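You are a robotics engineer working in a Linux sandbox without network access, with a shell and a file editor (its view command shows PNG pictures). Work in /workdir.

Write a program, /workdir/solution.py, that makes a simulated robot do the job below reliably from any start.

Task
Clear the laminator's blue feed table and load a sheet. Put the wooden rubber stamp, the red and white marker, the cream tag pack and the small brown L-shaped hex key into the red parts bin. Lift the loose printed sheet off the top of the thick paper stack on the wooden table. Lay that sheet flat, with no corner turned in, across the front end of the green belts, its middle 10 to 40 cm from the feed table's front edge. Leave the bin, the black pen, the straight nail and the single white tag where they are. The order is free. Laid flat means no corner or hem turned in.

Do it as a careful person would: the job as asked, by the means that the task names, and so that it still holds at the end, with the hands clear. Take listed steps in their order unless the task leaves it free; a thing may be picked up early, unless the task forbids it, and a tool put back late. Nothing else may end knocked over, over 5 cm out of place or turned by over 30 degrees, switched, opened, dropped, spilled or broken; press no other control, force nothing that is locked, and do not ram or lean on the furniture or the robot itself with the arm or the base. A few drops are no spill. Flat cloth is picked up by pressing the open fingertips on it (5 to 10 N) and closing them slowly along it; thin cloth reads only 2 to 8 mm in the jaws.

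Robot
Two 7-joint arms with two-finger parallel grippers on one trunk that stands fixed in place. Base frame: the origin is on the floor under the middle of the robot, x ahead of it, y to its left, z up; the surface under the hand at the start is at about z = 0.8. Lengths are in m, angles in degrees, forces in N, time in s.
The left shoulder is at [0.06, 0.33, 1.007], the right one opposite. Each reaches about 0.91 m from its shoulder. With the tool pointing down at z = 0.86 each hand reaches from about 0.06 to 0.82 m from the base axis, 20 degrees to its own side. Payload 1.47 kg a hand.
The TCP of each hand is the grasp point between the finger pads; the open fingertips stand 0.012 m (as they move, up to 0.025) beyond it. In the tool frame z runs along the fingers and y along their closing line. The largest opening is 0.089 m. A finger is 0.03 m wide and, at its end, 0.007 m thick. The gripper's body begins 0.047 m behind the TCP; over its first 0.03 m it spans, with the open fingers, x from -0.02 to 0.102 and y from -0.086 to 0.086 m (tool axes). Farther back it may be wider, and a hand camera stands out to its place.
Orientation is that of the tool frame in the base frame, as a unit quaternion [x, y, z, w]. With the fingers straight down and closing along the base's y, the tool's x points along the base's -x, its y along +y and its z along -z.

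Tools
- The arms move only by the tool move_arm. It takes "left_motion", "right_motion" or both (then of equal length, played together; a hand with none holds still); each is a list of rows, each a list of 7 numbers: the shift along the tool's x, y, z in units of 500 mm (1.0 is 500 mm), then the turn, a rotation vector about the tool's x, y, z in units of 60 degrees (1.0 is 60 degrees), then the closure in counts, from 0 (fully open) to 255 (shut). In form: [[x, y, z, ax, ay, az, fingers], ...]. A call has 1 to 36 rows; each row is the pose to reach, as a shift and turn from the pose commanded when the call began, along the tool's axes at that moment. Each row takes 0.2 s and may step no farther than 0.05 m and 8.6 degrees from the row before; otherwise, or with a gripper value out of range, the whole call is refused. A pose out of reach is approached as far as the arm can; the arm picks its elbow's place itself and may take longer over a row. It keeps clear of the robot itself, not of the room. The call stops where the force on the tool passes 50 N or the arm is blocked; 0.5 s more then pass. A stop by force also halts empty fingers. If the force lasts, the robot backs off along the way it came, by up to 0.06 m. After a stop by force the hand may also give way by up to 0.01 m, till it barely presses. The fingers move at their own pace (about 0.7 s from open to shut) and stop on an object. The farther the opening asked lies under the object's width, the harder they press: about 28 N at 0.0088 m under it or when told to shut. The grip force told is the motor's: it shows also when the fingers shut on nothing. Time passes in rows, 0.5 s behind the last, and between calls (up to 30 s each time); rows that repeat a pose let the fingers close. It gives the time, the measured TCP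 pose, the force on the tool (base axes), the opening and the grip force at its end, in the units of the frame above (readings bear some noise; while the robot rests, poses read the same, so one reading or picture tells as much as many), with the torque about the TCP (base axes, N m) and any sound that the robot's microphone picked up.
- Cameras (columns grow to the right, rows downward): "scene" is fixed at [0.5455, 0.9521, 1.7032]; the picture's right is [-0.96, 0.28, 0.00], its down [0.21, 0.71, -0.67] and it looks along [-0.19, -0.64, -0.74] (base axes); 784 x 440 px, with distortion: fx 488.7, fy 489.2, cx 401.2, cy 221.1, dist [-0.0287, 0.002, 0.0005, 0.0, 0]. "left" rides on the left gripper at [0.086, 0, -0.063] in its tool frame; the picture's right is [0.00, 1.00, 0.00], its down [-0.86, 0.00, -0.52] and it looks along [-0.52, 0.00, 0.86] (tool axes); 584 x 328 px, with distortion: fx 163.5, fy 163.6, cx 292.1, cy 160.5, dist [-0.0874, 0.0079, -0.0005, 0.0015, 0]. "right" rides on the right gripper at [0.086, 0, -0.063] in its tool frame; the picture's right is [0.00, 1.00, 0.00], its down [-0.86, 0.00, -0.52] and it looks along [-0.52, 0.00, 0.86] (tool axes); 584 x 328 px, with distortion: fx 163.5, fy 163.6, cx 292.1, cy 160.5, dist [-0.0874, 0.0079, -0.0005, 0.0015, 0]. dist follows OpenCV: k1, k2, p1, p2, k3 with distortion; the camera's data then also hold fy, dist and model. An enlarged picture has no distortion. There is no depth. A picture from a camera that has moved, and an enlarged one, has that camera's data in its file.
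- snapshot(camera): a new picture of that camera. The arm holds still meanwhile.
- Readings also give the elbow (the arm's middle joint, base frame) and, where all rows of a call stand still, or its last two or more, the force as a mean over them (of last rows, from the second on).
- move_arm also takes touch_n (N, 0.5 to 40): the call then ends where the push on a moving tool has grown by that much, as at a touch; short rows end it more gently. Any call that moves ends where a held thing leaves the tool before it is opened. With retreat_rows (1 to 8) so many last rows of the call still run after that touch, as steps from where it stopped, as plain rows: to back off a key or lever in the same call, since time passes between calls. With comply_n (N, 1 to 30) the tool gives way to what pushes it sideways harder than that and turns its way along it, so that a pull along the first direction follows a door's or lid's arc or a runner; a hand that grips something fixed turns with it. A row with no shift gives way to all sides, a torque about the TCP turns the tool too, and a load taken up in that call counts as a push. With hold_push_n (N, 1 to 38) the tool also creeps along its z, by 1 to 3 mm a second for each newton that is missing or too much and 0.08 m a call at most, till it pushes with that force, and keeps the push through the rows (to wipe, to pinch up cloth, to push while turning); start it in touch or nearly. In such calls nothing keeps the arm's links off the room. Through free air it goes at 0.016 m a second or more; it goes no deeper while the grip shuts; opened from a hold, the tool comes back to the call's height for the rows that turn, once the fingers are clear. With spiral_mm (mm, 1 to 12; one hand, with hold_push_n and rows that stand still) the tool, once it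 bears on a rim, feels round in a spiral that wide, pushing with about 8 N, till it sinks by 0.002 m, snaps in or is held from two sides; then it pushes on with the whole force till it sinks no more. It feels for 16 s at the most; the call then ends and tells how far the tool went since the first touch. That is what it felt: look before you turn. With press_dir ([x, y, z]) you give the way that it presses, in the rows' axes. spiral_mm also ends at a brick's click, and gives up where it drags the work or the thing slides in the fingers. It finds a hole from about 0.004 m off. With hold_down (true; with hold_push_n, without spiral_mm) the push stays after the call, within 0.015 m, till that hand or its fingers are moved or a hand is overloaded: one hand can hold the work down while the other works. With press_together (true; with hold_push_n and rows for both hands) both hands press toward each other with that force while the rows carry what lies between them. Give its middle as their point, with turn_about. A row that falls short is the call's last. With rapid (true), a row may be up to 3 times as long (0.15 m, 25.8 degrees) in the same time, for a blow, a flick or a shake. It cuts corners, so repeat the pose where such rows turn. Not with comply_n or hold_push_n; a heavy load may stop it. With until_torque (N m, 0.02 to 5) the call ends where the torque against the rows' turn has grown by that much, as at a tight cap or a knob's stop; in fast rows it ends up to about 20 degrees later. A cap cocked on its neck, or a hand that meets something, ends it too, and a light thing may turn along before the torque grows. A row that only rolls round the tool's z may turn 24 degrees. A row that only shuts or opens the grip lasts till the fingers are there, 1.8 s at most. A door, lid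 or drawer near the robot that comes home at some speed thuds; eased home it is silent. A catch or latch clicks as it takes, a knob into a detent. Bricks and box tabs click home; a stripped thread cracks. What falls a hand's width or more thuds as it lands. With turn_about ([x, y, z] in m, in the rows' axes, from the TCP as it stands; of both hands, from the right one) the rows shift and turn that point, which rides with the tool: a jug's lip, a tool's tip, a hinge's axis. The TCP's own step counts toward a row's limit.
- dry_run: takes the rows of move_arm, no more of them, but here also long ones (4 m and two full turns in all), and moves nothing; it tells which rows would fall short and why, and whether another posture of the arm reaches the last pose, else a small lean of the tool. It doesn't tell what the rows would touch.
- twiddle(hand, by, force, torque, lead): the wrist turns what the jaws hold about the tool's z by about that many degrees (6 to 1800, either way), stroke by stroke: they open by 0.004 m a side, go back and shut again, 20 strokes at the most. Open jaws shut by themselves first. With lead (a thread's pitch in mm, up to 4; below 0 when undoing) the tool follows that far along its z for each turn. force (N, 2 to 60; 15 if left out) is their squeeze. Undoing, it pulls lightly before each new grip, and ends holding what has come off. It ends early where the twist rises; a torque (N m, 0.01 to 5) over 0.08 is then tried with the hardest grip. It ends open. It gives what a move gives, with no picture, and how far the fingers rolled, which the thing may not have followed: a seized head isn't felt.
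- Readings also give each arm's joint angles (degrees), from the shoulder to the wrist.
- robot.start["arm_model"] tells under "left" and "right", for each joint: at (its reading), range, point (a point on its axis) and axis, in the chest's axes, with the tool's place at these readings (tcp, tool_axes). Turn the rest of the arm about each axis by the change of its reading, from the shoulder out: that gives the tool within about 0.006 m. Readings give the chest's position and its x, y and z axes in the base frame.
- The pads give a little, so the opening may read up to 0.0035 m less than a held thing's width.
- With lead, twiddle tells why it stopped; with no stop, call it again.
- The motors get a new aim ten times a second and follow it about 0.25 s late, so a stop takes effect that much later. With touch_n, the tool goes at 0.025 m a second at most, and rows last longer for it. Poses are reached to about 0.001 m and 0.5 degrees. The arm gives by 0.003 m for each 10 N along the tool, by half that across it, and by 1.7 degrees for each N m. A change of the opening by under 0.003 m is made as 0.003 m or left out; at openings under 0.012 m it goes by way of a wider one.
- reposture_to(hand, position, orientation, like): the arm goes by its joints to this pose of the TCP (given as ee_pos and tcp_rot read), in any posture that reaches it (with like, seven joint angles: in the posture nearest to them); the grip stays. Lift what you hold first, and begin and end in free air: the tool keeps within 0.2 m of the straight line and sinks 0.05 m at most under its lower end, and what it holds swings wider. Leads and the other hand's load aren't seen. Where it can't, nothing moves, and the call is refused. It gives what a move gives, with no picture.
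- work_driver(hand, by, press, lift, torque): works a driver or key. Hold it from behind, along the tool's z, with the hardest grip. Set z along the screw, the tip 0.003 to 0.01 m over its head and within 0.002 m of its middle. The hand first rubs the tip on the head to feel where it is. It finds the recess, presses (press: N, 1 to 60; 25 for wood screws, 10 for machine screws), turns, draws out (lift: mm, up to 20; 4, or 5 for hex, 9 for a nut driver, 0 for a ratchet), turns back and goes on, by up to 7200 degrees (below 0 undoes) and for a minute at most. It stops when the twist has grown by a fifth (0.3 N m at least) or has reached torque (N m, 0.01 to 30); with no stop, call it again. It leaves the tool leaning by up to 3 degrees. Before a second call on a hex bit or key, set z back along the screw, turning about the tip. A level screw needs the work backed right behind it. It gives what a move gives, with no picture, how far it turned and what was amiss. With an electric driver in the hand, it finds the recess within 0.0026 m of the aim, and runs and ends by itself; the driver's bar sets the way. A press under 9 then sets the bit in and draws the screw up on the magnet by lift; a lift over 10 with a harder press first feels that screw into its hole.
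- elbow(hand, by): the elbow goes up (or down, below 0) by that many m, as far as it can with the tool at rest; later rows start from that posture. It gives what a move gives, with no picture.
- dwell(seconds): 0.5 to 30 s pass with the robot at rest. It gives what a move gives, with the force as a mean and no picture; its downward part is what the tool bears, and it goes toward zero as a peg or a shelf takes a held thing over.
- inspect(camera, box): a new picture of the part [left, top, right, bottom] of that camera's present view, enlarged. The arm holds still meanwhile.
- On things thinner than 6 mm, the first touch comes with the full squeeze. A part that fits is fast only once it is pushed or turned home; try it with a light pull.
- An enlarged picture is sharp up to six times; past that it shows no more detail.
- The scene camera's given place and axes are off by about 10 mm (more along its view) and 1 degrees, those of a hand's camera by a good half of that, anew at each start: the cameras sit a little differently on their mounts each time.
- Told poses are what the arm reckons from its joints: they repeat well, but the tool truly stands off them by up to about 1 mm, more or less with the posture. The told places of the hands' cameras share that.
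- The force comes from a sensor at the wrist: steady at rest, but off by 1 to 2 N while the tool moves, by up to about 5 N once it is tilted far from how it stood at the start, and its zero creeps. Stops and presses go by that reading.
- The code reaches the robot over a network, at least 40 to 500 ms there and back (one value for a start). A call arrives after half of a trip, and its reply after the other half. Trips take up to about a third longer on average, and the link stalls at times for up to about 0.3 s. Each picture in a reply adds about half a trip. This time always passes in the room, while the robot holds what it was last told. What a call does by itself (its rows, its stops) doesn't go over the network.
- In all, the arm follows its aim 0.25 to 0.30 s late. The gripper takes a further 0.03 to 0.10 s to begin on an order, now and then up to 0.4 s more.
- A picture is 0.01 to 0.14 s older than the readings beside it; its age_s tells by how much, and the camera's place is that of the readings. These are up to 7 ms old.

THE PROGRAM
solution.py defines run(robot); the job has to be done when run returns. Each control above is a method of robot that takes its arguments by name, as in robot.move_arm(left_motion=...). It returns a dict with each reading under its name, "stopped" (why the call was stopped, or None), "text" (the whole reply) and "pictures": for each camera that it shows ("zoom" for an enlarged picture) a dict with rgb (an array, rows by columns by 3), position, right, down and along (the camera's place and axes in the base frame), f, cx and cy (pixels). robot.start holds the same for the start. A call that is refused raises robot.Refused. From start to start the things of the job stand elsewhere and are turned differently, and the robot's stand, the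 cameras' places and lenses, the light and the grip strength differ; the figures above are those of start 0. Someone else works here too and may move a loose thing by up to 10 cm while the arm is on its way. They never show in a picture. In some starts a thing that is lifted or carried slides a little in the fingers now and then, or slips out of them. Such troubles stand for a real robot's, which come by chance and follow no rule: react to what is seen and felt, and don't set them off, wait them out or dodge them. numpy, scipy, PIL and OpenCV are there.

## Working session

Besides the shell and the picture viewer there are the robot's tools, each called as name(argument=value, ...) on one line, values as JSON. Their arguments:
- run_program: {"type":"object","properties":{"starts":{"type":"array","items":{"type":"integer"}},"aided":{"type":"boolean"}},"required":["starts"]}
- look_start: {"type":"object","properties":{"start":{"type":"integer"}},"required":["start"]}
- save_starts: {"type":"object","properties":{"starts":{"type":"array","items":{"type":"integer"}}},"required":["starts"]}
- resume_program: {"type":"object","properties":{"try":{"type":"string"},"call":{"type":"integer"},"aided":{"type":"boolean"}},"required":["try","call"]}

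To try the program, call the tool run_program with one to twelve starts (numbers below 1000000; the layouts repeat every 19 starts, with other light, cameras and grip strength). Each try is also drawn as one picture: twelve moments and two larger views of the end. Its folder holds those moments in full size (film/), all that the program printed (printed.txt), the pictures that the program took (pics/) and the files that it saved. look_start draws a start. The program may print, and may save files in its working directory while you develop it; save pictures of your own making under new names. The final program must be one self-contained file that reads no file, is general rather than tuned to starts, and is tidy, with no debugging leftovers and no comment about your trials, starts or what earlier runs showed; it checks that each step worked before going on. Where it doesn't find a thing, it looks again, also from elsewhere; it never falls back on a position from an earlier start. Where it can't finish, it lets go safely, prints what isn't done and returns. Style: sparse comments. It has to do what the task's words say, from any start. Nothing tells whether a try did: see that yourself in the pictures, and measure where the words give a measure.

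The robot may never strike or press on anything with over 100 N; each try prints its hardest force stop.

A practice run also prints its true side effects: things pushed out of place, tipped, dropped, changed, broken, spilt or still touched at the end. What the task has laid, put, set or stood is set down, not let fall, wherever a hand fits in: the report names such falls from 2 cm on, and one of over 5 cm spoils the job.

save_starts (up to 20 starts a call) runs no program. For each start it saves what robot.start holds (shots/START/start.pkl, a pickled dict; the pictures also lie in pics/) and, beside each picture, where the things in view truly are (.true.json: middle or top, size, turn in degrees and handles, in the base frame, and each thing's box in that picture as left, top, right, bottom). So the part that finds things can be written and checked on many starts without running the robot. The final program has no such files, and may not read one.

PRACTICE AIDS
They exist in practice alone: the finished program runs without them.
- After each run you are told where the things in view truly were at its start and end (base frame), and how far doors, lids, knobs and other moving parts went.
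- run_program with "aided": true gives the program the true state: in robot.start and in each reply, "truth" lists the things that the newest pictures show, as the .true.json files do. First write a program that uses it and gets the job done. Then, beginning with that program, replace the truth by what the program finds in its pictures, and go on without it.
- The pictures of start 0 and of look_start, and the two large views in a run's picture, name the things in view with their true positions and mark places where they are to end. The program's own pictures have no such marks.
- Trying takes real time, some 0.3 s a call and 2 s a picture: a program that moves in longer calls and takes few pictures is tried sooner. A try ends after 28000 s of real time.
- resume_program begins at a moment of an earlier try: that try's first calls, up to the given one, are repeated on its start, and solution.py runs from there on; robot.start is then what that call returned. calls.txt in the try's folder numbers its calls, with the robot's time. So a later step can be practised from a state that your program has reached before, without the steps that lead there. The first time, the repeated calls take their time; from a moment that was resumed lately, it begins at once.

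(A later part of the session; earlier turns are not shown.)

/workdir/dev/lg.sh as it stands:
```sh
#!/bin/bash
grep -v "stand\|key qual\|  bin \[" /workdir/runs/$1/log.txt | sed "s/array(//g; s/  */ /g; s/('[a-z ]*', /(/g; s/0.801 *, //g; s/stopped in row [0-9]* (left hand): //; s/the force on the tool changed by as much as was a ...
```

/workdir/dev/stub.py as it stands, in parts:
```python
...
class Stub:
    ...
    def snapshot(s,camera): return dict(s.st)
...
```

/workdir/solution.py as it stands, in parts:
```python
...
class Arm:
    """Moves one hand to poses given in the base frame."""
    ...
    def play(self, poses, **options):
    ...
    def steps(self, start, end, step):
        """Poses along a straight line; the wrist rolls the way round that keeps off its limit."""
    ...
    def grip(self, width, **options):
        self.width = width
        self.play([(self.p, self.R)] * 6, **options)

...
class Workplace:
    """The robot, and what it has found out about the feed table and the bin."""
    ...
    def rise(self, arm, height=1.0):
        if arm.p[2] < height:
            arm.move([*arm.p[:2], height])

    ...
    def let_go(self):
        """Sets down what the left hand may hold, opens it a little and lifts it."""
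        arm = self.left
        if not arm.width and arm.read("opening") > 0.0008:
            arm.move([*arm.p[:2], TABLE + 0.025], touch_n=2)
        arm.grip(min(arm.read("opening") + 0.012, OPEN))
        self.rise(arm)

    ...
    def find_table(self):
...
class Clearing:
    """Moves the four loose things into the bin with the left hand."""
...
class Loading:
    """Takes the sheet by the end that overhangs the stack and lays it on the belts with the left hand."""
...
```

```bash
cd /workdir && python3 - <<'EOF'
import re,glob,numpy as np
for f in sorted(glob.glob('runs/0*_*/log.txt')):
    n=int(f.split('/')[1][:3])
    if n not in (13,17,20,26,33): continue
    last={}; touched=set(); binlast=None
    for l in open(f):
        if l.startswith('survey'):
            for m in re.finditer(r"'([a-z ]+)': \((?:'[a-z ]*', )?array\(\[([^\]]*)\]",l):
                p=np.array([float(x) for x in m[2].split(',')])
                if m[1] in last and np.linalg.norm(p[:2]-last[m[1]][:2])>0.012 and m[1] not in touched:
                    print(f,m[1],last[m[1]][[0,1,3]].round(3),p[[0,1,3]].round(3))
                last[m[1]]=p
            touched=set()
        m=re.match(r'close ([a-z ]+?) [\[N]',l)
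        if m: touched.add(m[1])
        m=re.match(r'   bin \[([^\]]*)\]',l)
        if m:
            p=np.array(m[1].split(),float)
            if binlast is not None and np.linalg.norm(p[:2]-binlast[:2])>0.008: print(f,'bin',binlast,p)
            binlast=p
EOF
dev/lg.sh 013_start29 160 | head -30; echo; dev/lg.sh 017_start106 160 | head -30
```

```text
runs/017_start104/log.txt hex key [   0.442    0.171 -122.334] [  0.564   0.136 -43.202]
runs/017_start104/log.txt hex key [  0.562   0.137 -41.505] [5.99000e-01 1.07000e-01 1.41953e+02]
runs/017_start104/log.txt hex key [5.99000e-01 1.07000e-01 1.41953e+02] [  0.562   0.138 -41.574]
runs/017_start112/log.txt hex key [ 0.426  0.265 79.262] [ 0.397  0.17  -0.13 ]
runs/020_start119/log.txt tag pack [  0.368   0.372 164.263] [   0.489    0.324 -180.   ]
runs/026_start138/log.txt stamp [   0.503    0.269 -152.304] [  0.372   0.208 165.135]
runs/033_start154/log.txt marker [  0.402  -0.042 -14.566] [  0.43   -0.029 -13.71 ]
runs/033_start184/log.txt tag pack [ 4.93000e-01  1.24000e-01 -1.64886e+02] [ 0.579  0.082 -1.716]
table 0.19100000000000006 0.16416269987819437 [ 4.7007 -2.0812 -7.3555 -17.2757 -2.4533 2.4648] [1.0702 1. 0.9613]
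survey {'stamp': ([ 0.5298, 0.1204, -92.3035])), 'tag pack': ([ 0.3259, 0.2202, -90.2278])), 'marker': ([ 0.4386, 0.0312, -0.4276])), 'hex key': ([ 0.4407, 0.17
plan hex key [ 87. 0. 0. 7. 35. -61. -0. 6. 0.] [11. 8. 27. 20.] 0.33 0.06999999999999999
close hex key [ 1.0561 0.4795 0. -0.1849]
 stop left touch [0.4421, 0.1711, 0.8257] [-0.1, 0.1, 1.0] 0.0395
 down [ 0.0003 -0. -0.0018] [-0.1, 0.1, 1.0]
 gripped [ 0.0003 -0. -0.0018] 0.0217 [0.3, 0.2, 6.9]
 lifted 0.0217 [47.9, -11.8, -23.9, 127.6, -5.4, 63.4, -95.2] [0.0671, 0.354, 1.304]
 over bin 0.8964667214461791 [27.6, 47.5, -30.6, 51.8, 18.8, 80.6, -56.8] [0.291, 0.24, 1.1718]
 put [0. 0. 0.] 0.0217 [0.1, 0.0, 0.2]
 in bin hex key [ 0.7341 0.1934 0.805 -58.7688]
survey {'stamp': ([ 0.5304, 0.1204, -92.3035])), 'tag pack': ([ 0.3255, 0.2204, -89.7722])), 'marker': ([0.4387, 0.0306, 0. ]))}
plan marker [ 7. 10. 0. 5. 10. -62. 0. -0. 0.] [38. 9. 23. 22.] 0.19 0.06499999999999999
close marker [ 0.3779 -0.4093 0. 0. ]
 stop left touch [0.4363, 0.0292, 0.8332] [0.0, 0.2, 0.5] 0.0353
 down [ 0.0004 -0.001 0.0034] [0.0, 0.2, 0.5]
 gripped [0. 0. 0.0044] 0.0 [0.2, -0.1, 0.4]
Trying again: the marker was missed.
 in bin marker None
survey {'stamp': ([ 0.5297, 0.1202, -92.3035])), 'tag pack': ([ 0.3259, 0.2206, -90.395 ])), 'marker': ([ 0.3979, -0.0062, -2.5655]))}
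plan marker [ 19. 6. -0. 6. 9. -63. -2. 2. 1.] [38. 8. 22. 23.] 0.22 0.06499999999999999
close marker [ 0.2918 -0.5844 0. 0.4276]
 down [0. 0. 0.] [0.2, 0.2, 0.7]
 gripped [0. 0. 0.] 0.0168 [0.1, -0.1, 0.9]
 lifted 0.0168 [34.7, -2.4, 12.1, 119.4, -4.7, 58.6, 47.0] [0.0859, 0.2989, 1.3021]
 over bin 0.7914110429447853 [8.8, 43.2, 5.5, 54.1, 1.2, 76.4, -50.5] [0.295, 0.2889, 1.1848]
 stop left touch [0.7331, 0.171, 0.8384] [0.0, -0.1, 1.2] 0.0168
 put [ 0.0007 -0.0002 0.0024] 0.0168 [0.0, -0.1, 1.2]
 in bin marker [ 0.7228 0.1825 0.805 117.3071]
survey {'stamp': ([ 0.5293, 0.1207, -94.1517])), 'tag pack': ([ 0.3262, 0.2207, -90.2278]))}

table 0.19300000000000006 0.11546745728419192 [ -3.8331 -1.8551 7.1938 -1.6345 8.0207 -11.571 ] [1.0315 1. 0.9662]
survey {'stamp': ([ 0.5304, 0.0708, 86.7724])), 'tag pack': ([ 0.325 , 0.1713, -90.0606])), 'marker': ([ 0.4397, -0.0186, 0.4276])), 'hex key': ([ 0.4416, 0.121
plan hex key [ -2. 0. 0. 11. 30. -60. -4. 7. 1.] [10. 7. 22. 18.] 0.4
close hex key [ 0.6354 0.3734 0. -0.6557]
 stop left touch [0.4425, 0.1219, 0.8255] [0.0, -0.1, 0.6] 0.0391
 down [ 0.0002 0.0002 -0.002 ] [0.0, -0.1, 0.6]
 gripped [ 0.0002 0.0002 -0.002 ] 0.0215 [-0.8, 1.3, 7.8]
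 lifted 0.0215 [53.6, -7.5, -23.9, 123.7, -3.5, 63.0, -90.5] [0.083, 0.335, 1.3042]
 over bin 0.958215519949733 [31.2, 47.9, -30.7, 51.8, 21.3, 76.7, -52.8] [0.2859, 0.225, 1.17]
 put [ 0. 0. -0.0007] 0.0215 [0.2, -0.3, 1.4]
 in bin hex key [ 0.7423 0.1409 0.805 -52.8681] [ 0.7411 0.1412 0.805 -60.4509]
survey {'stamp': ([ 0.5304, 0.0712, -94.1517])), 'tag pack': ([ 0.3238, 0.171 , -89.1494])), 'marker': ([ 0.4403, -0.0187, 0.4276]))}
plan marker [152. 11. -4. 3. 9. 118. 0. 0. 1.] [31. 9. 25. 13.] 0.24
close marker [ 0.8235 1.1464 0. -0.8552]
 down [0. 0. 0.] [0.1, -0.2, 0.2]
 gripped [0. 0. 0.] 0.0 [0.2, 0.0, 0.3]
Trying again: the marker was missed.
 in bin marker None [0.7298 0.1105 0.805 0.174 ]
survey {'stamp': ([ 0.5302, 0.0715, 85.8483])), 'tag pack': ([ 0.3243, 0.1718, -92.5517])), 'marker': ([ 0.3637, -0.0535, -5.9861]))}
plan marker [102. 12. -2. 6. 10. 118. -0. -0. 2.] [37. 9. 21. 15.] 0.24
close marker [ 2.1717 -0.8564 0. 0.4276]
 down [0. 0. 0.] [0.1, -0.1, 0.3]
 gripped [0. 0. 0.] 0.0168 [0.0, 0.1, 0.4]
 lifted 0.0168 [29.8, 11.5, 19.7, 100.9, 4.4, 76.8, -137.5] [0.1441, 0.2618, 1.284]
 over bin 0.8904823989569752 [17.8, 46.1, -7.1, 50.2, 13.9, 76.4, -51.0] [0.2968, 0.2601, 1.1729]
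 stop left touch [0.7344, 0.1226, 0.8377] [-0.2, -0.1, 0.3] 0.0168
 put [-0.0002 0.0003 0.001 ] 0.0168 [-0.2, -0.1, 0.3]
 in bin marker [ 0.7355 0.1173 0.805 118.2559] [ 0.7359 0.1208 0.808 118.3092]
survey {'stamp': ([ 0.5305, 0.072 , -90.4552])), 'tag pack': ([ 0.3243, 0.1715, -92.7189]))}
plan tag pack [-189. 13. -26. 2. -12. 181. 3. -1. 15.] [47. 10. 20. 21.] 1.07
```

```bash
cd /workdir && cat > dev/e18.py <<'EOF'


def run(robot):
    import sys; sys.stdout = open("log.txt", "w", 1); np.set_printoptions(precision=4, suppress=True, linewidth=200)
    place = Workplace(robot)
    def sheet(tag):
        for t in robot.snapshot(camera="scene").get("truth", []):
            if t["name"] == "printed sheet": print("SHEET", tag, t)
    place.find_table()
    key = round(place.front, 2), round(place.middle * 20 - 0.3)
    rng = np.random.default_rng(int(robot.start["pictures"]["left"]["rgb"].sum()))
    phase, frac = PHASES.get(key, (int(rng.integers(3)), rng.uniform(0.2, 1)))
    if key == (0.24, 1): phase, frac = (0, 0.15) if rng.random() < 0.5 else (2, 0.6)
    print("PHASE", key, phase, frac)
    undone = Clearing(place).run()
    sheet("before")
    real_lay, real_follow, state = Loading.lay, Arm.follow, {"n": None}
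    def follow(self, waypoints, step=0.04, **o):
        if state["n"] is not None and len(waypoints) > 1:
            if state["n"] == phase:
                poses = [(self.p, self.R)]
                for p, R in waypoints: poses += self.steps(poses[-1], (np.asarray(p, float), R), step)
                self.play(poses[1:max(2, int(frac * len(poses)))])
                self.grip(0.02); self.grip(0.0)
                state["n"] = 99; print("SLIP at", self.p); sheet("slipped")
                return False
            state["n"] += 1
        return real_follow(self, waypoints, step, **o)
    def lay(self, goal):
        if state["n"] is None: state["n"] = 0
        real_lay(self, goal)
    Loading.lay, Arm.follow = lay, follow
    try:
        undone += Loading(place).run()
    except (Trouble, robot.Refused) as trouble:
        undone += [f"Stopped: {trouble}."]
        place.let_go()
    place.rise(place.left, 1.1)
    print("Not done: " + "; ".join(undone) + "." if undone else "Done.")
    sheet("end")

PHASES = {(0.19, 4): (0, 0.5), (0.19, 3): (1, 1.0)}
EOF
cat src/[a-y]_*.py dev/e18.py > solution.py
```

```text
(no output)
```

run_program(starts=[32,127,19,20,22,25], aided=true)

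```text
start 32: the program ran to its end; ended at 275 s after 138 calls; force stops 0; side effects: none; picture: runs/034_start32/film.png
truly, at the start (base frame, m): rubber stamp middle [0.522, 0.218, 0.84], turned 151.0 degrees; parts bin middle [0.78, 0.06, 0.864], turned 0.0 degrees; hex key middle [0.363, 0.067, 0.803], turned -172.0 degrees; outsize tag pack middle [0.493, 0.125, 0.819], turned -165.0 degrees; marker pen middle [0.555, -0.089, 0.809], turned -27.0 degrees; printed sheet middle [0.445, 0.661, 1.048], its own corners [[0.25, 0.855, 1.048], [0.341, 0.407, 1.048], [0.64, 0.468, 1.048], [0.549, 0.916, 1.048]], 100% lying open; feed belts top [0.49, 0.065, 0.802], turned -90.0 degrees; front belt roller middle [0.304, 0.066, 0.774], turned to 0.0 degrees (shut 0.0, open 360.0)
truly, at the end (base frame, m): rubber stamp middle [0.767, 0.016, 0.844], turned 119.0 degrees; parts bin middle [0.78, 0.06, 0.864], turned 0.0 degrees; outsize tag pack middle [0.79, 0.073, 0.833], turned 128.0 degrees; marker pen middle [0.832, 0.044, 0.815], turned -97.0 degrees; printed sheet middle [0.418, 0.07, 0.802], its own corners [[0.262, 0.295, 0.802], [0.27, -0.162, 0.802], [0.575, -0.156, 0.802], [0.567, 0.301, 0.802]], 100% lying open; feed belts top [0.49, 0.065, 0.802], turned -90.0 degrees; front belt roller middle [0.304, 0.066, 0.774], turned to 0.0 degrees (shut 0.0, open 360.0)
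truly, parts that move: front belt roller turns from 0 (shut) to 360 (open) degrees: 0 at the start, 0 to 0 on the way, 0 at the end; side guide slides from 0 (shut) to 30 (open) mm: 0 at the start, 0 to 0 on the way, 0 at the end; guide clamp screw turns from 0 (shut) to 180 (open) degrees: 0 at the start, 0 to 0 on the way, 0 at the end; conveyor belts slides from 0 (shut) to 500000 (open) mm: 0 at the start, 0 to 0 on the way, 0 at the end

start 127: the program ran to its end; ended at 584 s after 282 calls; force stops 0; side effects: none; picture: runs/034_start127/film.png
truly, at the start (base frame, m): rubber stamp middle [0.522, 0.218, 0.84], turned 151.0 degrees; parts bin middle [0.78, 0.06, 0.864], turned 0.0 degrees; hex key middle [0.363, 0.067, 0.803], turned -172.0 degrees; outsize tag pack middle [0.493, 0.126, 0.819], turned -165.0 degrees; marker pen middle [0.555, -0.089, 0.809], turned -27.0 degrees; printed sheet middle [0.445, 0.661, 1.048], its own corners [[0.25, 0.855, 1.048], [0.341, 0.407, 1.048], [0.64, 0.468, 1.048], [0.549, 0.916, 1.048]], 100% lying open; feed belts top [0.49, 0.065, 0.802], turned -90.0 degrees; printed sheet bundle middle [0.444, 0.691, 1.032], turned -79.0 degrees; guide clamp screw middle [0.55, 0.438, 0.859], turned to 0.0 degrees (shut 0.0, open 180.0); front belt roller middle [0.304, 0.066, 0.774], turned to 0.0 degrees (shut 0.0, open 360.0); printed sheet bundle middle [0.445, 0.691, 1.009], turned -78.0 degrees
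truly, at the end (base frame, m): rubber stamp middle [0.77, -0.007, 0.821], turned 82.0 degrees; parts bin middle [0.78, 0.06, 0.864], turned 0.0 degrees; outsize tag pack middle [0.785, 0.07, 0.823], turned 126.0 degrees; marker pen middle [0.836, 0.046, 0.816], turned -86.0 degrees; printed sheet middle [0.446, 0.691, 1.043], its own corners [[0.272, 0.903, 1.043], [0.317, 0.448, 1.043], [0.621, 0.478, 1.043], [0.575, 0.933, 1.043]], 100% lying open; feed belts top [0.49, 0.065, 0.802], turned -90.0 degrees; front belt roller middle [0.304, 0.066, 0.774], turned to 0.0 degrees (shut 0.0, open 360.0)
truly, parts that move: guide clamp screw turns from 0 (shut) to 180 (open) degrees: 0 at the start, 0 to 0 on the way, 0 at the end; front belt roller turns from 0 (shut) to 360 (open) degrees: 0 at the start, 0 to 0 on the way, 0 at the end; side guide slides from 0 (shut) to 30 (open) mm: 0 at the start, 0 to 0 on the way, 0 at the end; knee stop slides from 0 (shut) to 8 (open) mm: 0 at the start, 0 to 0 on the way, 0 at the end; conveyor belts slides from 0 (shut) to 500000 (open) mm: 0 at the start, 0 to 0 on the way, -0 at the end

start 19: the program ran to its end; ended at 374 s after 170 calls; force stops 0; side effects: none; picture: runs/034_start19/film.png
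truly, at the start (base frame, m): rubber stamp middle [0.51, -0.108, 0.84], turned -102.0 degrees; parts bin middle [0.73, 0.11, 0.864], turned 0.0 degrees; hex key middle [0.545, 0.225, 0.803], turned 74.0 degrees; outsize tag pack middle [0.335, -0.037, 0.819], turned -83.0 degrees; marker pen middle [0.44, -0.02, 0.809], turned 0.0 degrees; printed sheet middle [0.395, 0.711, 1.048], its own corners [[0.2, 0.905, 1.048], [0.291, 0.457, 1.048], [0.59, 0.518, 1.048], [0.499, 0.966, 1.048]], 100% lying open; feed belts top [0.44, 0.115, 0.802], turned -90.0 degrees; front belt roller middle [0.254, 0.116, 0.774], turned to 0.0 degrees (shut 0.0, open 360.0)
truly, at the end (base frame, m): rubber stamp middle [0.713, 0.045, 0.844], turned -4.0 degrees; parts bin middle [0.73, 0.11, 0.864], turned 0.0 degrees; outsize tag pack middle [0.722, 0.096, 0.835], turned 3.0 degrees; marker pen middle [0.736, 0.124, 0.815], turned 120.0 degrees; printed sheet middle [0.407, 0.124, 0.819], its own corners [[0.284, 0.366, 0.802], [0.23, -0.087, 0.816], [0.512, -0.081, 0.802], [0.586, 0.331, 0.807]], 100% lying open; feed belts top [0.44, 0.115, 0.802], turned -90.0 degrees; front belt roller middle [0.254, 0.116, 0.774], turned to 0.0 degrees (shut 0.0, open 360.0)
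truly, parts that move: front belt roller turns from 0 (shut) to 360 (open) degrees: 0 at the start, 0 to 0 on the way, 0 at the end; side guide slides from 0 (shut) to 30 (open) mm: 0 at the start, 0 to 0 on the way, 0 at the end; guide clamp screw turns from 0 (shut) to 180 (open) degrees: 0 at the start, 0 to 0 on the way, 0 at the end; knee stop slides from 0 (shut) to 8 (open) mm: 0 at the start, 0 to 0 on the way, 0 at the end; conveyor belts slides from 0 (shut) to 500000 (open) mm: 0 at the start, 0 to 0 on the way, -0 at the end

start 20: the program ran to its end; ended at 509 s after 221 calls; force stops 0; side effects: none; picture: runs/034_start20/film.png
truly, at the start (base frame, m): rubber stamp middle [0.5, 0.326, 0.84], turned -81.0 degrees; parts bin middle [0.73, 0.21, 0.864], turned 0.0 degrees; hex key middle [0.587, 0.32, 0.803], turned -29.0 degrees; outsize tag pack middle [0.322, 0.209, 0.819], turned -11.0 degrees; marker pen middle [0.468, 0.05, 0.809], turned 161.0 degrees; printed sheet middle [0.395, 0.811, 1.048], its own corners [[0.2, 1.005, 1.048], [0.291, 0.557, 1.048], [0.59, 0.618, 1.048], [0.499, 1.066, 1.048]], 100% lying open; feed belts top [0.44, 0.215, 0.802], turned -90.0 degrees
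truly, at the end (base frame, m): rubber stamp middle [0.758, 0.253, 0.846], turned -60.0 degrees; parts bin middle [0.73, 0.21, 0.864], turned 0.0 degrees; hex key middle [0.757, 0.228, 0.807], turned 111.0 degrees; outsize tag pack middle [0.725, 0.151, 0.833], turned -1.0 degrees; marker pen middle [0.732, 0.218, 0.815], turned 121.0 degrees; printed sheet middle [0.435, 0.709, 1.041], its own corners [[0.28, 0.936, 1.043], [0.284, 0.48, 1.032], [0.589, 0.483, 1.021], [0.585, 0.939, 1.043]], 100% lying open; feed belts top [0.44, 0.215, 0.802], turned -90.0 degrees; front belt roller middle [0.254, 0.216, 0.774], turned to 0.0 degrees (shut 0.0, open 360.0)
truly, parts that move: front belt roller turns from 0 (shut) to 360 (open) degrees: 0 at the start, 0 to 0 on the way, 0 at the end; side guide slides from 0 (shut) to 30 (open) mm: 0 at the start, 0 to 0 on the way, 0 at the end; guide clamp screw turns from 0 (shut) to 180 (open) degrees: 0 at the start, 0 to 0 on the way, 0 at the end; knee stop slides from 0 (shut) to 8 (open) mm: 0 at the start, 0 to 0 on the way, 0 at the end; conveyor belts slides from 0 (shut) to 500000 (open) mm: 0 at the start, 0 to 0 on the way, 0 at the end

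start 22: the program ran to its end; ended at 302 s after 143 calls; force stops 0; side effects: none; picture: runs/034_start22/film.png
truly, at the start (base frame, m): rubber stamp middle [0.53, 0.07, 0.84], turned -90.0 degrees; parts bin middle [0.73, 0.11, 0.864], turned 0.0 degrees; hex key middle [0.432, 0.107, 0.803], turned -90.0 degrees; outsize tag pack middle [0.32, 0.17, 0.819], turned -90.0 degrees; marker pen middle [0.44, -0.02, 0.809], turned 0.0 degrees; printed sheet middle [0.395, 0.711, 1.048], its own corners [[0.2, 0.905, 1.048], [0.291, 0.457, 1.048], [0.59, 0.518, 1.048], [0.499, 0.966, 1.048]], 100% lying open; feed belts top [0.44, 0.115, 0.802], turned -90.0 degrees; guide clamp screw middle [0.5, 0.488, 0.859], turned to 0.0 degrees (shut 0.0, open 180.0); printed sheet bundle middle [0.394, 0.741, 1.032], turned -79.0 degrees; front belt roller middle [0.254, 0.116, 0.774], turned to 0.0 degrees (shut 0.0, open 360.0)
truly, at the end (base frame, m): rubber stamp middle [0.766, 0.176, 0.822], turned -52.0 degrees; parts bin middle [0.73, 0.11, 0.864], turned 0.0 degrees; hex key middle [0.755, 0.126, 0.807], turned -141.0 degrees; outsize tag pack middle [0.725, 0.087, 0.823], turned 132.0 degrees; marker pen middle [0.735, 0.117, 0.818], turned 131.0 degrees; printed sheet middle [0.431, 0.08, 0.802], its own corners [[0.266, 0.3, 0.802], [0.291, -0.156, 0.802], [0.595, -0.14, 0.802], [0.571, 0.316, 0.802]], 100% lying open; feed belts top [0.44, 0.115, 0.802], turned -90.0 degrees; front belt roller middle [0.254, 0.116, 0.774], turned to 0.0 degrees (shut 0.0, open 360.0)
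truly, parts that move: guide clamp screw turns from 0 (shut) to 180 (open) degrees: 0 at the start, 0 to 0 on the way, 0 at the end; front belt roller turns from 0 (shut) to 360 (open) degrees: 0 at the start, 0 to 0 on the way, 0 at the end; side guide slides from 0 (shut) to 30 (open) mm: 0 at the start, 0 to 0 on the way, 0 at the end; conveyor belts slides from 0 (shut) to 500000 (open) mm: 0 at the start, 0 to 0 on the way, 0 at the end

start 25: the program ran to its end; ended at 460 s after 221 calls; force stops 0; side effects: none; picture: runs/034_start25/film.png
truly, at the start (base frame, m): rubber stamp middle [0.53, 0.12, 0.84], turned -90.0 degrees; parts bin middle [0.73, 0.16, 0.864], turned 0.0 degrees; hex key middle [0.432, 0.158, 0.803], turned -90.0 degrees; outsize tag pack middle [0.32, 0.22, 0.819], turned -90.0 degrees; marker pen middle [0.44, 0.03, 0.809], turned 0.0 degrees; printed sheet middle [0.395, 0.761, 1.048], its own corners [[0.2, 0.955, 1.048], [0.291, 0.507, 1.048], [0.59, 0.568, 1.048], [0.499, 1.016, 1.048]], 100% lying open; feed belts top [0.44, 0.165, 0.802], turned -90.0 degrees; front belt roller middle [0.254, 0.166, 0.774], turned to 0.0 degrees (shut 0.0, open 360.0)
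truly, at the end (base frame, m): rubber stamp middle [0.705, 0.15, 0.852], turned -3.0 degrees; parts bin middle [0.73, 0.16, 0.864], turned 0.0 degrees; hex key middle [0.753, 0.181, 0.814], turned -178.0 degrees; outsize tag pack middle [0.728, 0.109, 0.833], turned -3.0 degrees; marker pen middle [0.738, 0.171, 0.817], turned -60.0 degrees; printed sheet middle [0.387, 0.814, 1.043], its own corners [[0.228, 1.038, 1.043], [0.242, 0.581, 1.043], [0.547, 0.591, 1.043], [0.533, 1.047, 1.043]], 100% lying open; feed belts top [0.44, 0.165, 0.802], turned -90.0 degrees; front belt roller middle [0.254, 0.166, 0.774], turned to 0.0 degrees (shut 0.0, open 360.0)
truly, parts that move: front belt roller turns from 0 (shut) to 360 (open) degrees: 0 at the start, 0 to 0 on the way, 0 at the end; side guide slides from 0 (shut) to 30 (open) mm: 0 at the start, 0 to 0 on the way, 0 at the end; guide clamp screw turns from 0 (shut) to 180 (open) degrees: 0 at the start, 0 to 0 on the way, 0 at the end; knee stop slides from 0 (shut) to 8 (open) mm: 0 at the start, 0 to 0 on the way, 0 at the end; conveyor belts slides from 0 (shut) to 500000 (open) mm: 0 at the start, 0 to 0 on the way, 0 at the end
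```

```bash
cd /workdir && for s in 32 127 19 20 22 25; do echo == $s; grep -E "PHASE|tucked" runs/034_start$s/log.txt; sed -n '/SHEET before/,$p' runs/034_start$s/log.txt | grep -v "stand\|  sheet \[" | sed "s/'name': 'printed sheet', //; s/'size.*'corners'/corners/; s/'box.*//" | cut -c1-230 | head -32; done
```

```text
== 32
PHASE (np.float64(0.24), 1) 0 0.15
   tucked [21.5, 54.0, -12.2, 43.1, 30.5, 61.7, -74.7] [0.3132, 0.2419, 1.1381]
SHEET before {'centre': [0.445, 0.661, 1.048], 'corners': [[0.64, 0.468, 1.048], [0.549, 0.916, 1.048], [0.25, 0.855, 1.048], [0.341, 0.407, 1.048]], 'top_z': 1.048, 'own_corners': [[0.25, 0.855, 1.048], [0.341, 0.407, 1.048], [0.
edge [  0.492    0.4372   1.045  101.5237]
   pinched [0. 0. 0.] 0.0016 [1.0, -0.3, 0.3]
SLIP at [0.4782 0.4266 1.128 ]
SHEET slipped {'centre': [0.44, 0.648, 1.071], 'corners': [[0.627, 0.456, 1.128], [0.553, 0.895, 1.043], [0.253, 0.844, 1.043], [0.327, 0.406, 1.129]], 'top_z': 1.132, 'own_corners': [[0.253, 0.844, 1.043], [0.327, 0.406, 1.129], 
laid (array([  0.4203,   0.0689,   0.801 , -88.468 ]), 37309.0) 0.8185567915048597
Done.
SHEET end {'centre': [0.418, 0.07, 0.802], 'corners': [[0.575, -0.156, 0.802], [0.567, 0.301, 0.802], [0.262, 0.295, 0.802], [0.27, -0.162, 0.802]], 'top_z': 0.802, 'own_corners': [[0.262, 0.295, 0.802], [0.27, -0.162, 0.802], [0.
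== 127
PHASE (np.float64(0.24), 1) 2 0.6
   tucked [19.9, 53.9, -8.2, 43.0, 27.1, 61.4, -73.1] [0.314, 0.2461, 1.1382]
   tucked [26.3, 54.1, -22.8, 44.8, 37.9, 60.7, -43.6] [0.3069, 0.2299, 1.1401]
   tucked [175.3, -66.5, -91.4, 52.9, -86.8, 83.8, 41.6] [0.3329, 0.2999, 1.1232]
   tucked [175.3, -66.5, -91.4, 52.9, -86.7, 83.8, 41.6] [0.3329, 0.2999, 1.1232]
   tucked [145.0, -44.4, -93.9, 93.8, -71.7, 61.3, 53.2] [0.26, 0.406, 1.2141]
   tucked [148.5, -31.0, -107.8, 95.5, -56.4, 49.6, 48.2] [0.2261, 0.3741, 1.2499]
   tucked [175.3, -64.0, -95.4, 53.9, -82.9, 81.1, 45.9] [0.3291, 0.3, 1.1312]
   tucked [175.2, -64.0, -95.4, 53.8, -82.9, 81.1, 45.9] [0.3291, 0.3, 1.1312]
   tucked [175.3, -63.7, -96.3, 53.6, -82.2, 80.4, 46.0] [0.3291, 0.3001, 1.1309]
   tucked [175.3, -63.8, -96.3, 53.6, -82.2, 80.4, 46.0] [0.3291, 0.3001, 1.1309]
SHEET before {'centre': [0.446, 0.69, 1.043], 'corners': [[0.621, 0.478, 1.043], [0.575, 0.933, 1.043], [0.272, 0.902, 1.043], [0.317, 0.448, 1.043]], 'top_z': 1.043, 'own_corners': [[0.272, 0.902, 1.043], [0.317, 0.448, 1.043], [
edge [ 0.4735  0.4611  1.0449 96.1038]
   stop left stopped in row 2 (left hand): the force on the tool changed by as much as was asked; the c [0.4761, 0.4386, 1.0444] [0.0, -0.9, -0.7] 0.0448
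   pinched [ 0.0032 -0.0285 -0.0005] 0.0 [-0.1, 0.2, -1.1]
Trying again: the sheet was missed.
laid None None
laid None None
edge [ 0.4732  0.4617  1.0448 95.8662]
   stop left stopped in row 2 (left hand): the force on the tool changed by as much as was asked; the c [0.4751, 0.4388, 1.0451] [0.3, -0.7, -0.6] 0.0452
   pinched [ 0.0025 -0.0289  0.0003] 0.0 [-0.5, 0.0, -0.8]
Trying again: the sheet was missed.
laid None None
laid None None
edge [ 0.4734  0.4618  1.0448 95.9198]
   stop left stopped in row 2 (left hand): the force on the tool changed by as much as was asked; the c [0.4756, 0.4387, 1.0449] [-0.3, -0.9, -0.9] 0.0452
   pinched [ 0.0028 -0.0291  0.0001] 0.0 [-0.2, -0.1, -0.7]
Trying again: the sheet was missed.
laid None None
laid None None
edge [ 0.4731  0.4617  1.0444 95.899 ]
   stop left stopped in row 2 (left hand): the force on the tool changed by as much as was asked; the c [0.4749, 0.4387, 1.0441] [-0.5, -1.0, -1.1] 0.0448
   pinched [ 0.0024 -0.029  -0.0003] 0.0 [-0.5, -0.1, -0.9]
Trying again: the sheet was missed.
laid None None
laid None None
edge [ 0.4734  0.4615  1.045  96.0044]
   stop left stopped in row 2 (left hand): the force on the tool changed by as much as was asked; the c [0.4759, 0.4389, 1.0447] [-0.1, -1.0, -0.9] 0.0452
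   pinched [ 0.0031 -0.0285 -0.0003] 0.0 [-0.3, -0.1, -1.0]
Trying again: the sheet was missed.
laid None None
laid None None
edge [ 0.4733  0.4623  1.0443 95.8662]
== 19
PHASE (np.float64(0.19), 2) 1 0.8092238144989861
SHEET before {'centre': [0.395, 0.711, 1.048], 'corners': [[0.59, 0.518, 1.048], [0.499, 0.966, 1.048], [0.2, 0.905, 1.048], [0.291, 0.457, 1.048]], 'top_z': 1.048, 'own_corners': [[0.2, 0.905, 1.048], [0.291, 0.457, 1.048], [0.59
edge [  0.4416   0.4875   1.0477 101.3099]
   pinched [0. 0. 0.] 0.0014 [0.3, 0.0, -0.4]
SLIP at [0.436  0.2773 1.2986]
SHEET slipped {'centre': [0.368, 0.269, 0.814], 'corners': [[0.582, 0.435, 0.855], [0.297, 0.534, 0.809], [0.151, 0.101, 0.802], [0.441, 0.004, 0.802]], 'top_z': 0.855, 'own_corners': [[0.297, 0.534, 0.809], [0.151, 0.101, 0.802],
Trying again: the sheet slipped out.
laid (array([   0.3691,    0.2707,    0.801 , -107.6058]), 36089.0) 0.8541168674413651
   stop left stopped in row 4 (left hand): the force on the tool changed by as much as was asked; the c [0.3693, 0.2707, 0.8163] [-0.9, -0.2, 3.2] 0.0889
laid (array([  0.3985,   0.1776,   0.801 , -99.4167]), 38565.0) 0.8556499744847019
   stop left stopped in row 4 (left hand): the force on the tool changed by as much as was asked; the c [0.398, 0.1755, 0.8153] [-0.2, -0.3, 0.7] 0.0889
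laid (array([  0.3937,   0.175 ,   0.801 , -99.1539]), 38000.0) 0.8537790958928732
   stop left stopped in row 5 (left hand): the force on the tool changed by as much as was asked; the c [0.3945, 0.1761, 0.8146] [-0.4, 0.3, 1.3] 0.0889
laid (array([  0.4062,   0.1555,   0.801 , -98.7597]), 38862.0) 0.8502231556839065
   stop left stopped in row 4 (left hand): the force on the tool changed by as much as was asked; the c [0.4062, 0.1545, 0.8149] [-0.5, 0.3, 1.4] 0.0889
laid (array([  0.4117,   0.1221,   0.801 , -96.3942]), 38161.0) 0.8512569988177296
Done.
SHEET end {'centre': [0.407, 0.124, 0.819], 'corners': [[0.586, 0.331, 0.807], [0.284, 0.366, 0.802], [0.23, -0.087, 0.816], [0.503, -0.093, 0.813]], 'top_z': 0.867, 'own_corners': [[0.284, 0.366, 0.802], [0.23, -0.087, 0.816], [0
== 20
PHASE (np.float64(0.19), 4) 0 0.5
SHEET before {'centre': [0.395, 0.811, 1.048], 'corners': [[0.59, 0.618, 1.048], [0.499, 1.066, 1.048], [0.2, 1.005, 1.048], [0.291, 0.557, 1.048]], 'top_z': 1.048, 'own_corners': [[0.2, 1.005, 1.048], [0.291, 0.557, 1.048], [0.59
edge [  0.4417   0.5869   1.0474 101.514 ]
   pinched [0. 0. 0.] 0.0016 [0.5, -0.4, 1.2]
SLIP at [0.436  0.528  1.3214]
SHEET slipped {'centre': [0.435, 0.709, 1.041], 'corners': [[0.589, 0.483, 1.021], [0.585, 0.939, 1.043], [0.28, 0.936, 1.043], [0.284, 0.48, 1.032]], 'top_z': 1.045, 'own_corners': [[0.28, 0.936, 1.043], [0.284, 0.48, 1.032], [0.
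Trying again: the sheet slipped out.
laid None None
laid None None
edge [ 0.4234  0.4851  1.086  90.6585]
   pinched [0. 0. 0.] 0.0 [0.5, -0.4, 0.8]
Trying again: the sheet was missed.
laid None None
laid None None
edge [ 0.4235  0.4852  1.086  90.7252]
   pinched [0. 0. 0.] 0.0 [0.2, -0.6, 0.8]
Trying again: the sheet was missed.
laid None None
laid None None
edge [ 0.4237  0.485   1.0857 90.8575]
   pinched [0. 0. 0.] 0.0 [0.6, -0.9, 0.9]
Trying again: the sheet was missed.
laid None None
laid None None
edge [ 0.4232  0.4849  1.0863 90.6095]
   pinched [0. 0. 0.] 0.0 [0.5, -0.3, 1.0]
Trying again: the sheet was missed.
laid None None
laid None None
edge [ 0.4553  0.4836  1.0684 90.76  ]
   pinched [0. 0. 0.] 0.0 [0.5, -0.5, 1.1]
Trying again: the sheet was missed.
laid None None
== 22
PHASE (np.float64(0.19), 2) 2 0.7179439209523348
SHEET before {'centre': [0.395, 0.711, 1.048], 'corners': [[0.59, 0.518, 1.048], [0.499, 0.966, 1.048], [0.2, 0.905, 1.048], [0.291, 0.457, 1.048]], 'top_z': 1.048, 'own_corners': [[0.2, 0.905, 1.048], [0.291, 0.457, 1.048], [0.59
edge [  0.4422   0.4871   1.047  101.4539]
   pinched [0. 0. 0.] 0.0015 [0.0, 2.3, -0.1]
SLIP at [ 0.437  -0.051   1.0238]
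SHEET slipped {'centre': [0.431, 0.08, 0.802], 'corners': [[0.595, -0.14, 0.802], [0.571, 0.316, 0.802], [0.266, 0.3, 0.802], [0.291, -0.156, 0.802]], 'top_z': 0.802, 'own_corners': [[0.266, 0.3, 0.802], [0.291, -0.156, 0.802], [0
Trying again: the sheet slipped out.
laid (array([  0.4331,   0.0793,   0.801 , -86.8911]), 40664.0) 0.8534609411073333
Done.
SHEET end {'centre': [0.431, 0.08, 0.802], 'corners': [[0.595, -0.14, 0.802], [0.571, 0.316, 0.802], [0.266, 0.3, 0.802], [0.291, -0.156, 0.802]], 'top_z': 0.802, 'own_corners': [[0.266, 0.3, 0.802], [0.291, -0.156, 0.802], [0.595
== 25
PHASE (np.float64(0.19), 3) 1 1.0
SHEET before {'centre': [0.387, 0.814, 1.043], 'corners': [[0.547, 0.59, 1.043], [0.533, 1.047, 1.043], [0.228, 1.038, 1.043], [0.242, 0.581, 1.043]], 'top_z': 1.043, 'own_corners': [[0.228, 1.038, 1.043], [0.242, 0.581, 1.043], [
edge [ 0.4044  0.5819  1.0511 91.9291]
   stop left stopped in row 2 (left hand): the force on the tool changed by as much as was asked; the c [0.4056, 0.5454, 1.0514] [2.2, -0.9, 0.7] 0.0452
   pinched [ 0.0014 -0.0425  0.0003] 0.0 [2.4, -0.3, 0.6]
Trying again: the sheet was missed.
laid None None
laid None None
edge [ 0.4038  0.5816  1.0518 91.9324]
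   stop left stopped in row 2 (left hand): the force on the tool changed by as much as was asked; the c [0.4051, 0.5456, 1.0523] [2.2, -0.7, 0.8] 0.0448
   pinched [ 0.0015 -0.042   0.0005] 0.0 [2.5, -0.4, 0.6]
Trying again: the sheet was missed.
laid None None
laid None None
edge [ 0.4039  0.5817  1.0515 91.8935]
   stop left stopped in row 2 (left hand): the force on the tool changed by as much as was asked; the c [0.4053, 0.5456, 1.0518] [2.2, -1.0, 0.6] 0.0452
   pinched [ 0.0016 -0.0421  0.0003] 0.0 [2.2, -0.4, 0.7]
Trying again: the sheet was missed.
laid None None
laid None None
edge [ 0.4048  0.5816  1.0514 92.1049]
   stop left stopped in row 2 (left hand): the force on the tool changed by as much as was asked; the c [0.4071, 0.5455, 1.0513] [2.6, -0.8, 0.7] 0.0448
   pinched [ 0.0025 -0.0421 -0.0001] 0.0 [2.5, -0.2, 0.5]
Trying again: the sheet was missed.
laid None None
laid None None
edge [ 0.4041  0.5813  1.0522 91.8902]
   stop left stopped in row 2 (left hand): the force on the tool changed by as much as was asked; the c [0.4059, 0.5458, 1.0525] [2.4, -0.7, 0.8] 0.0452
   pinched [ 0.002  -0.0415  0.0003] 0.0 [2.1, -0.4, 0.7]
Trying again: the sheet was missed.
laid None None
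laid None None
edge [ 0.404   0.5818  1.051  91.9324]
```

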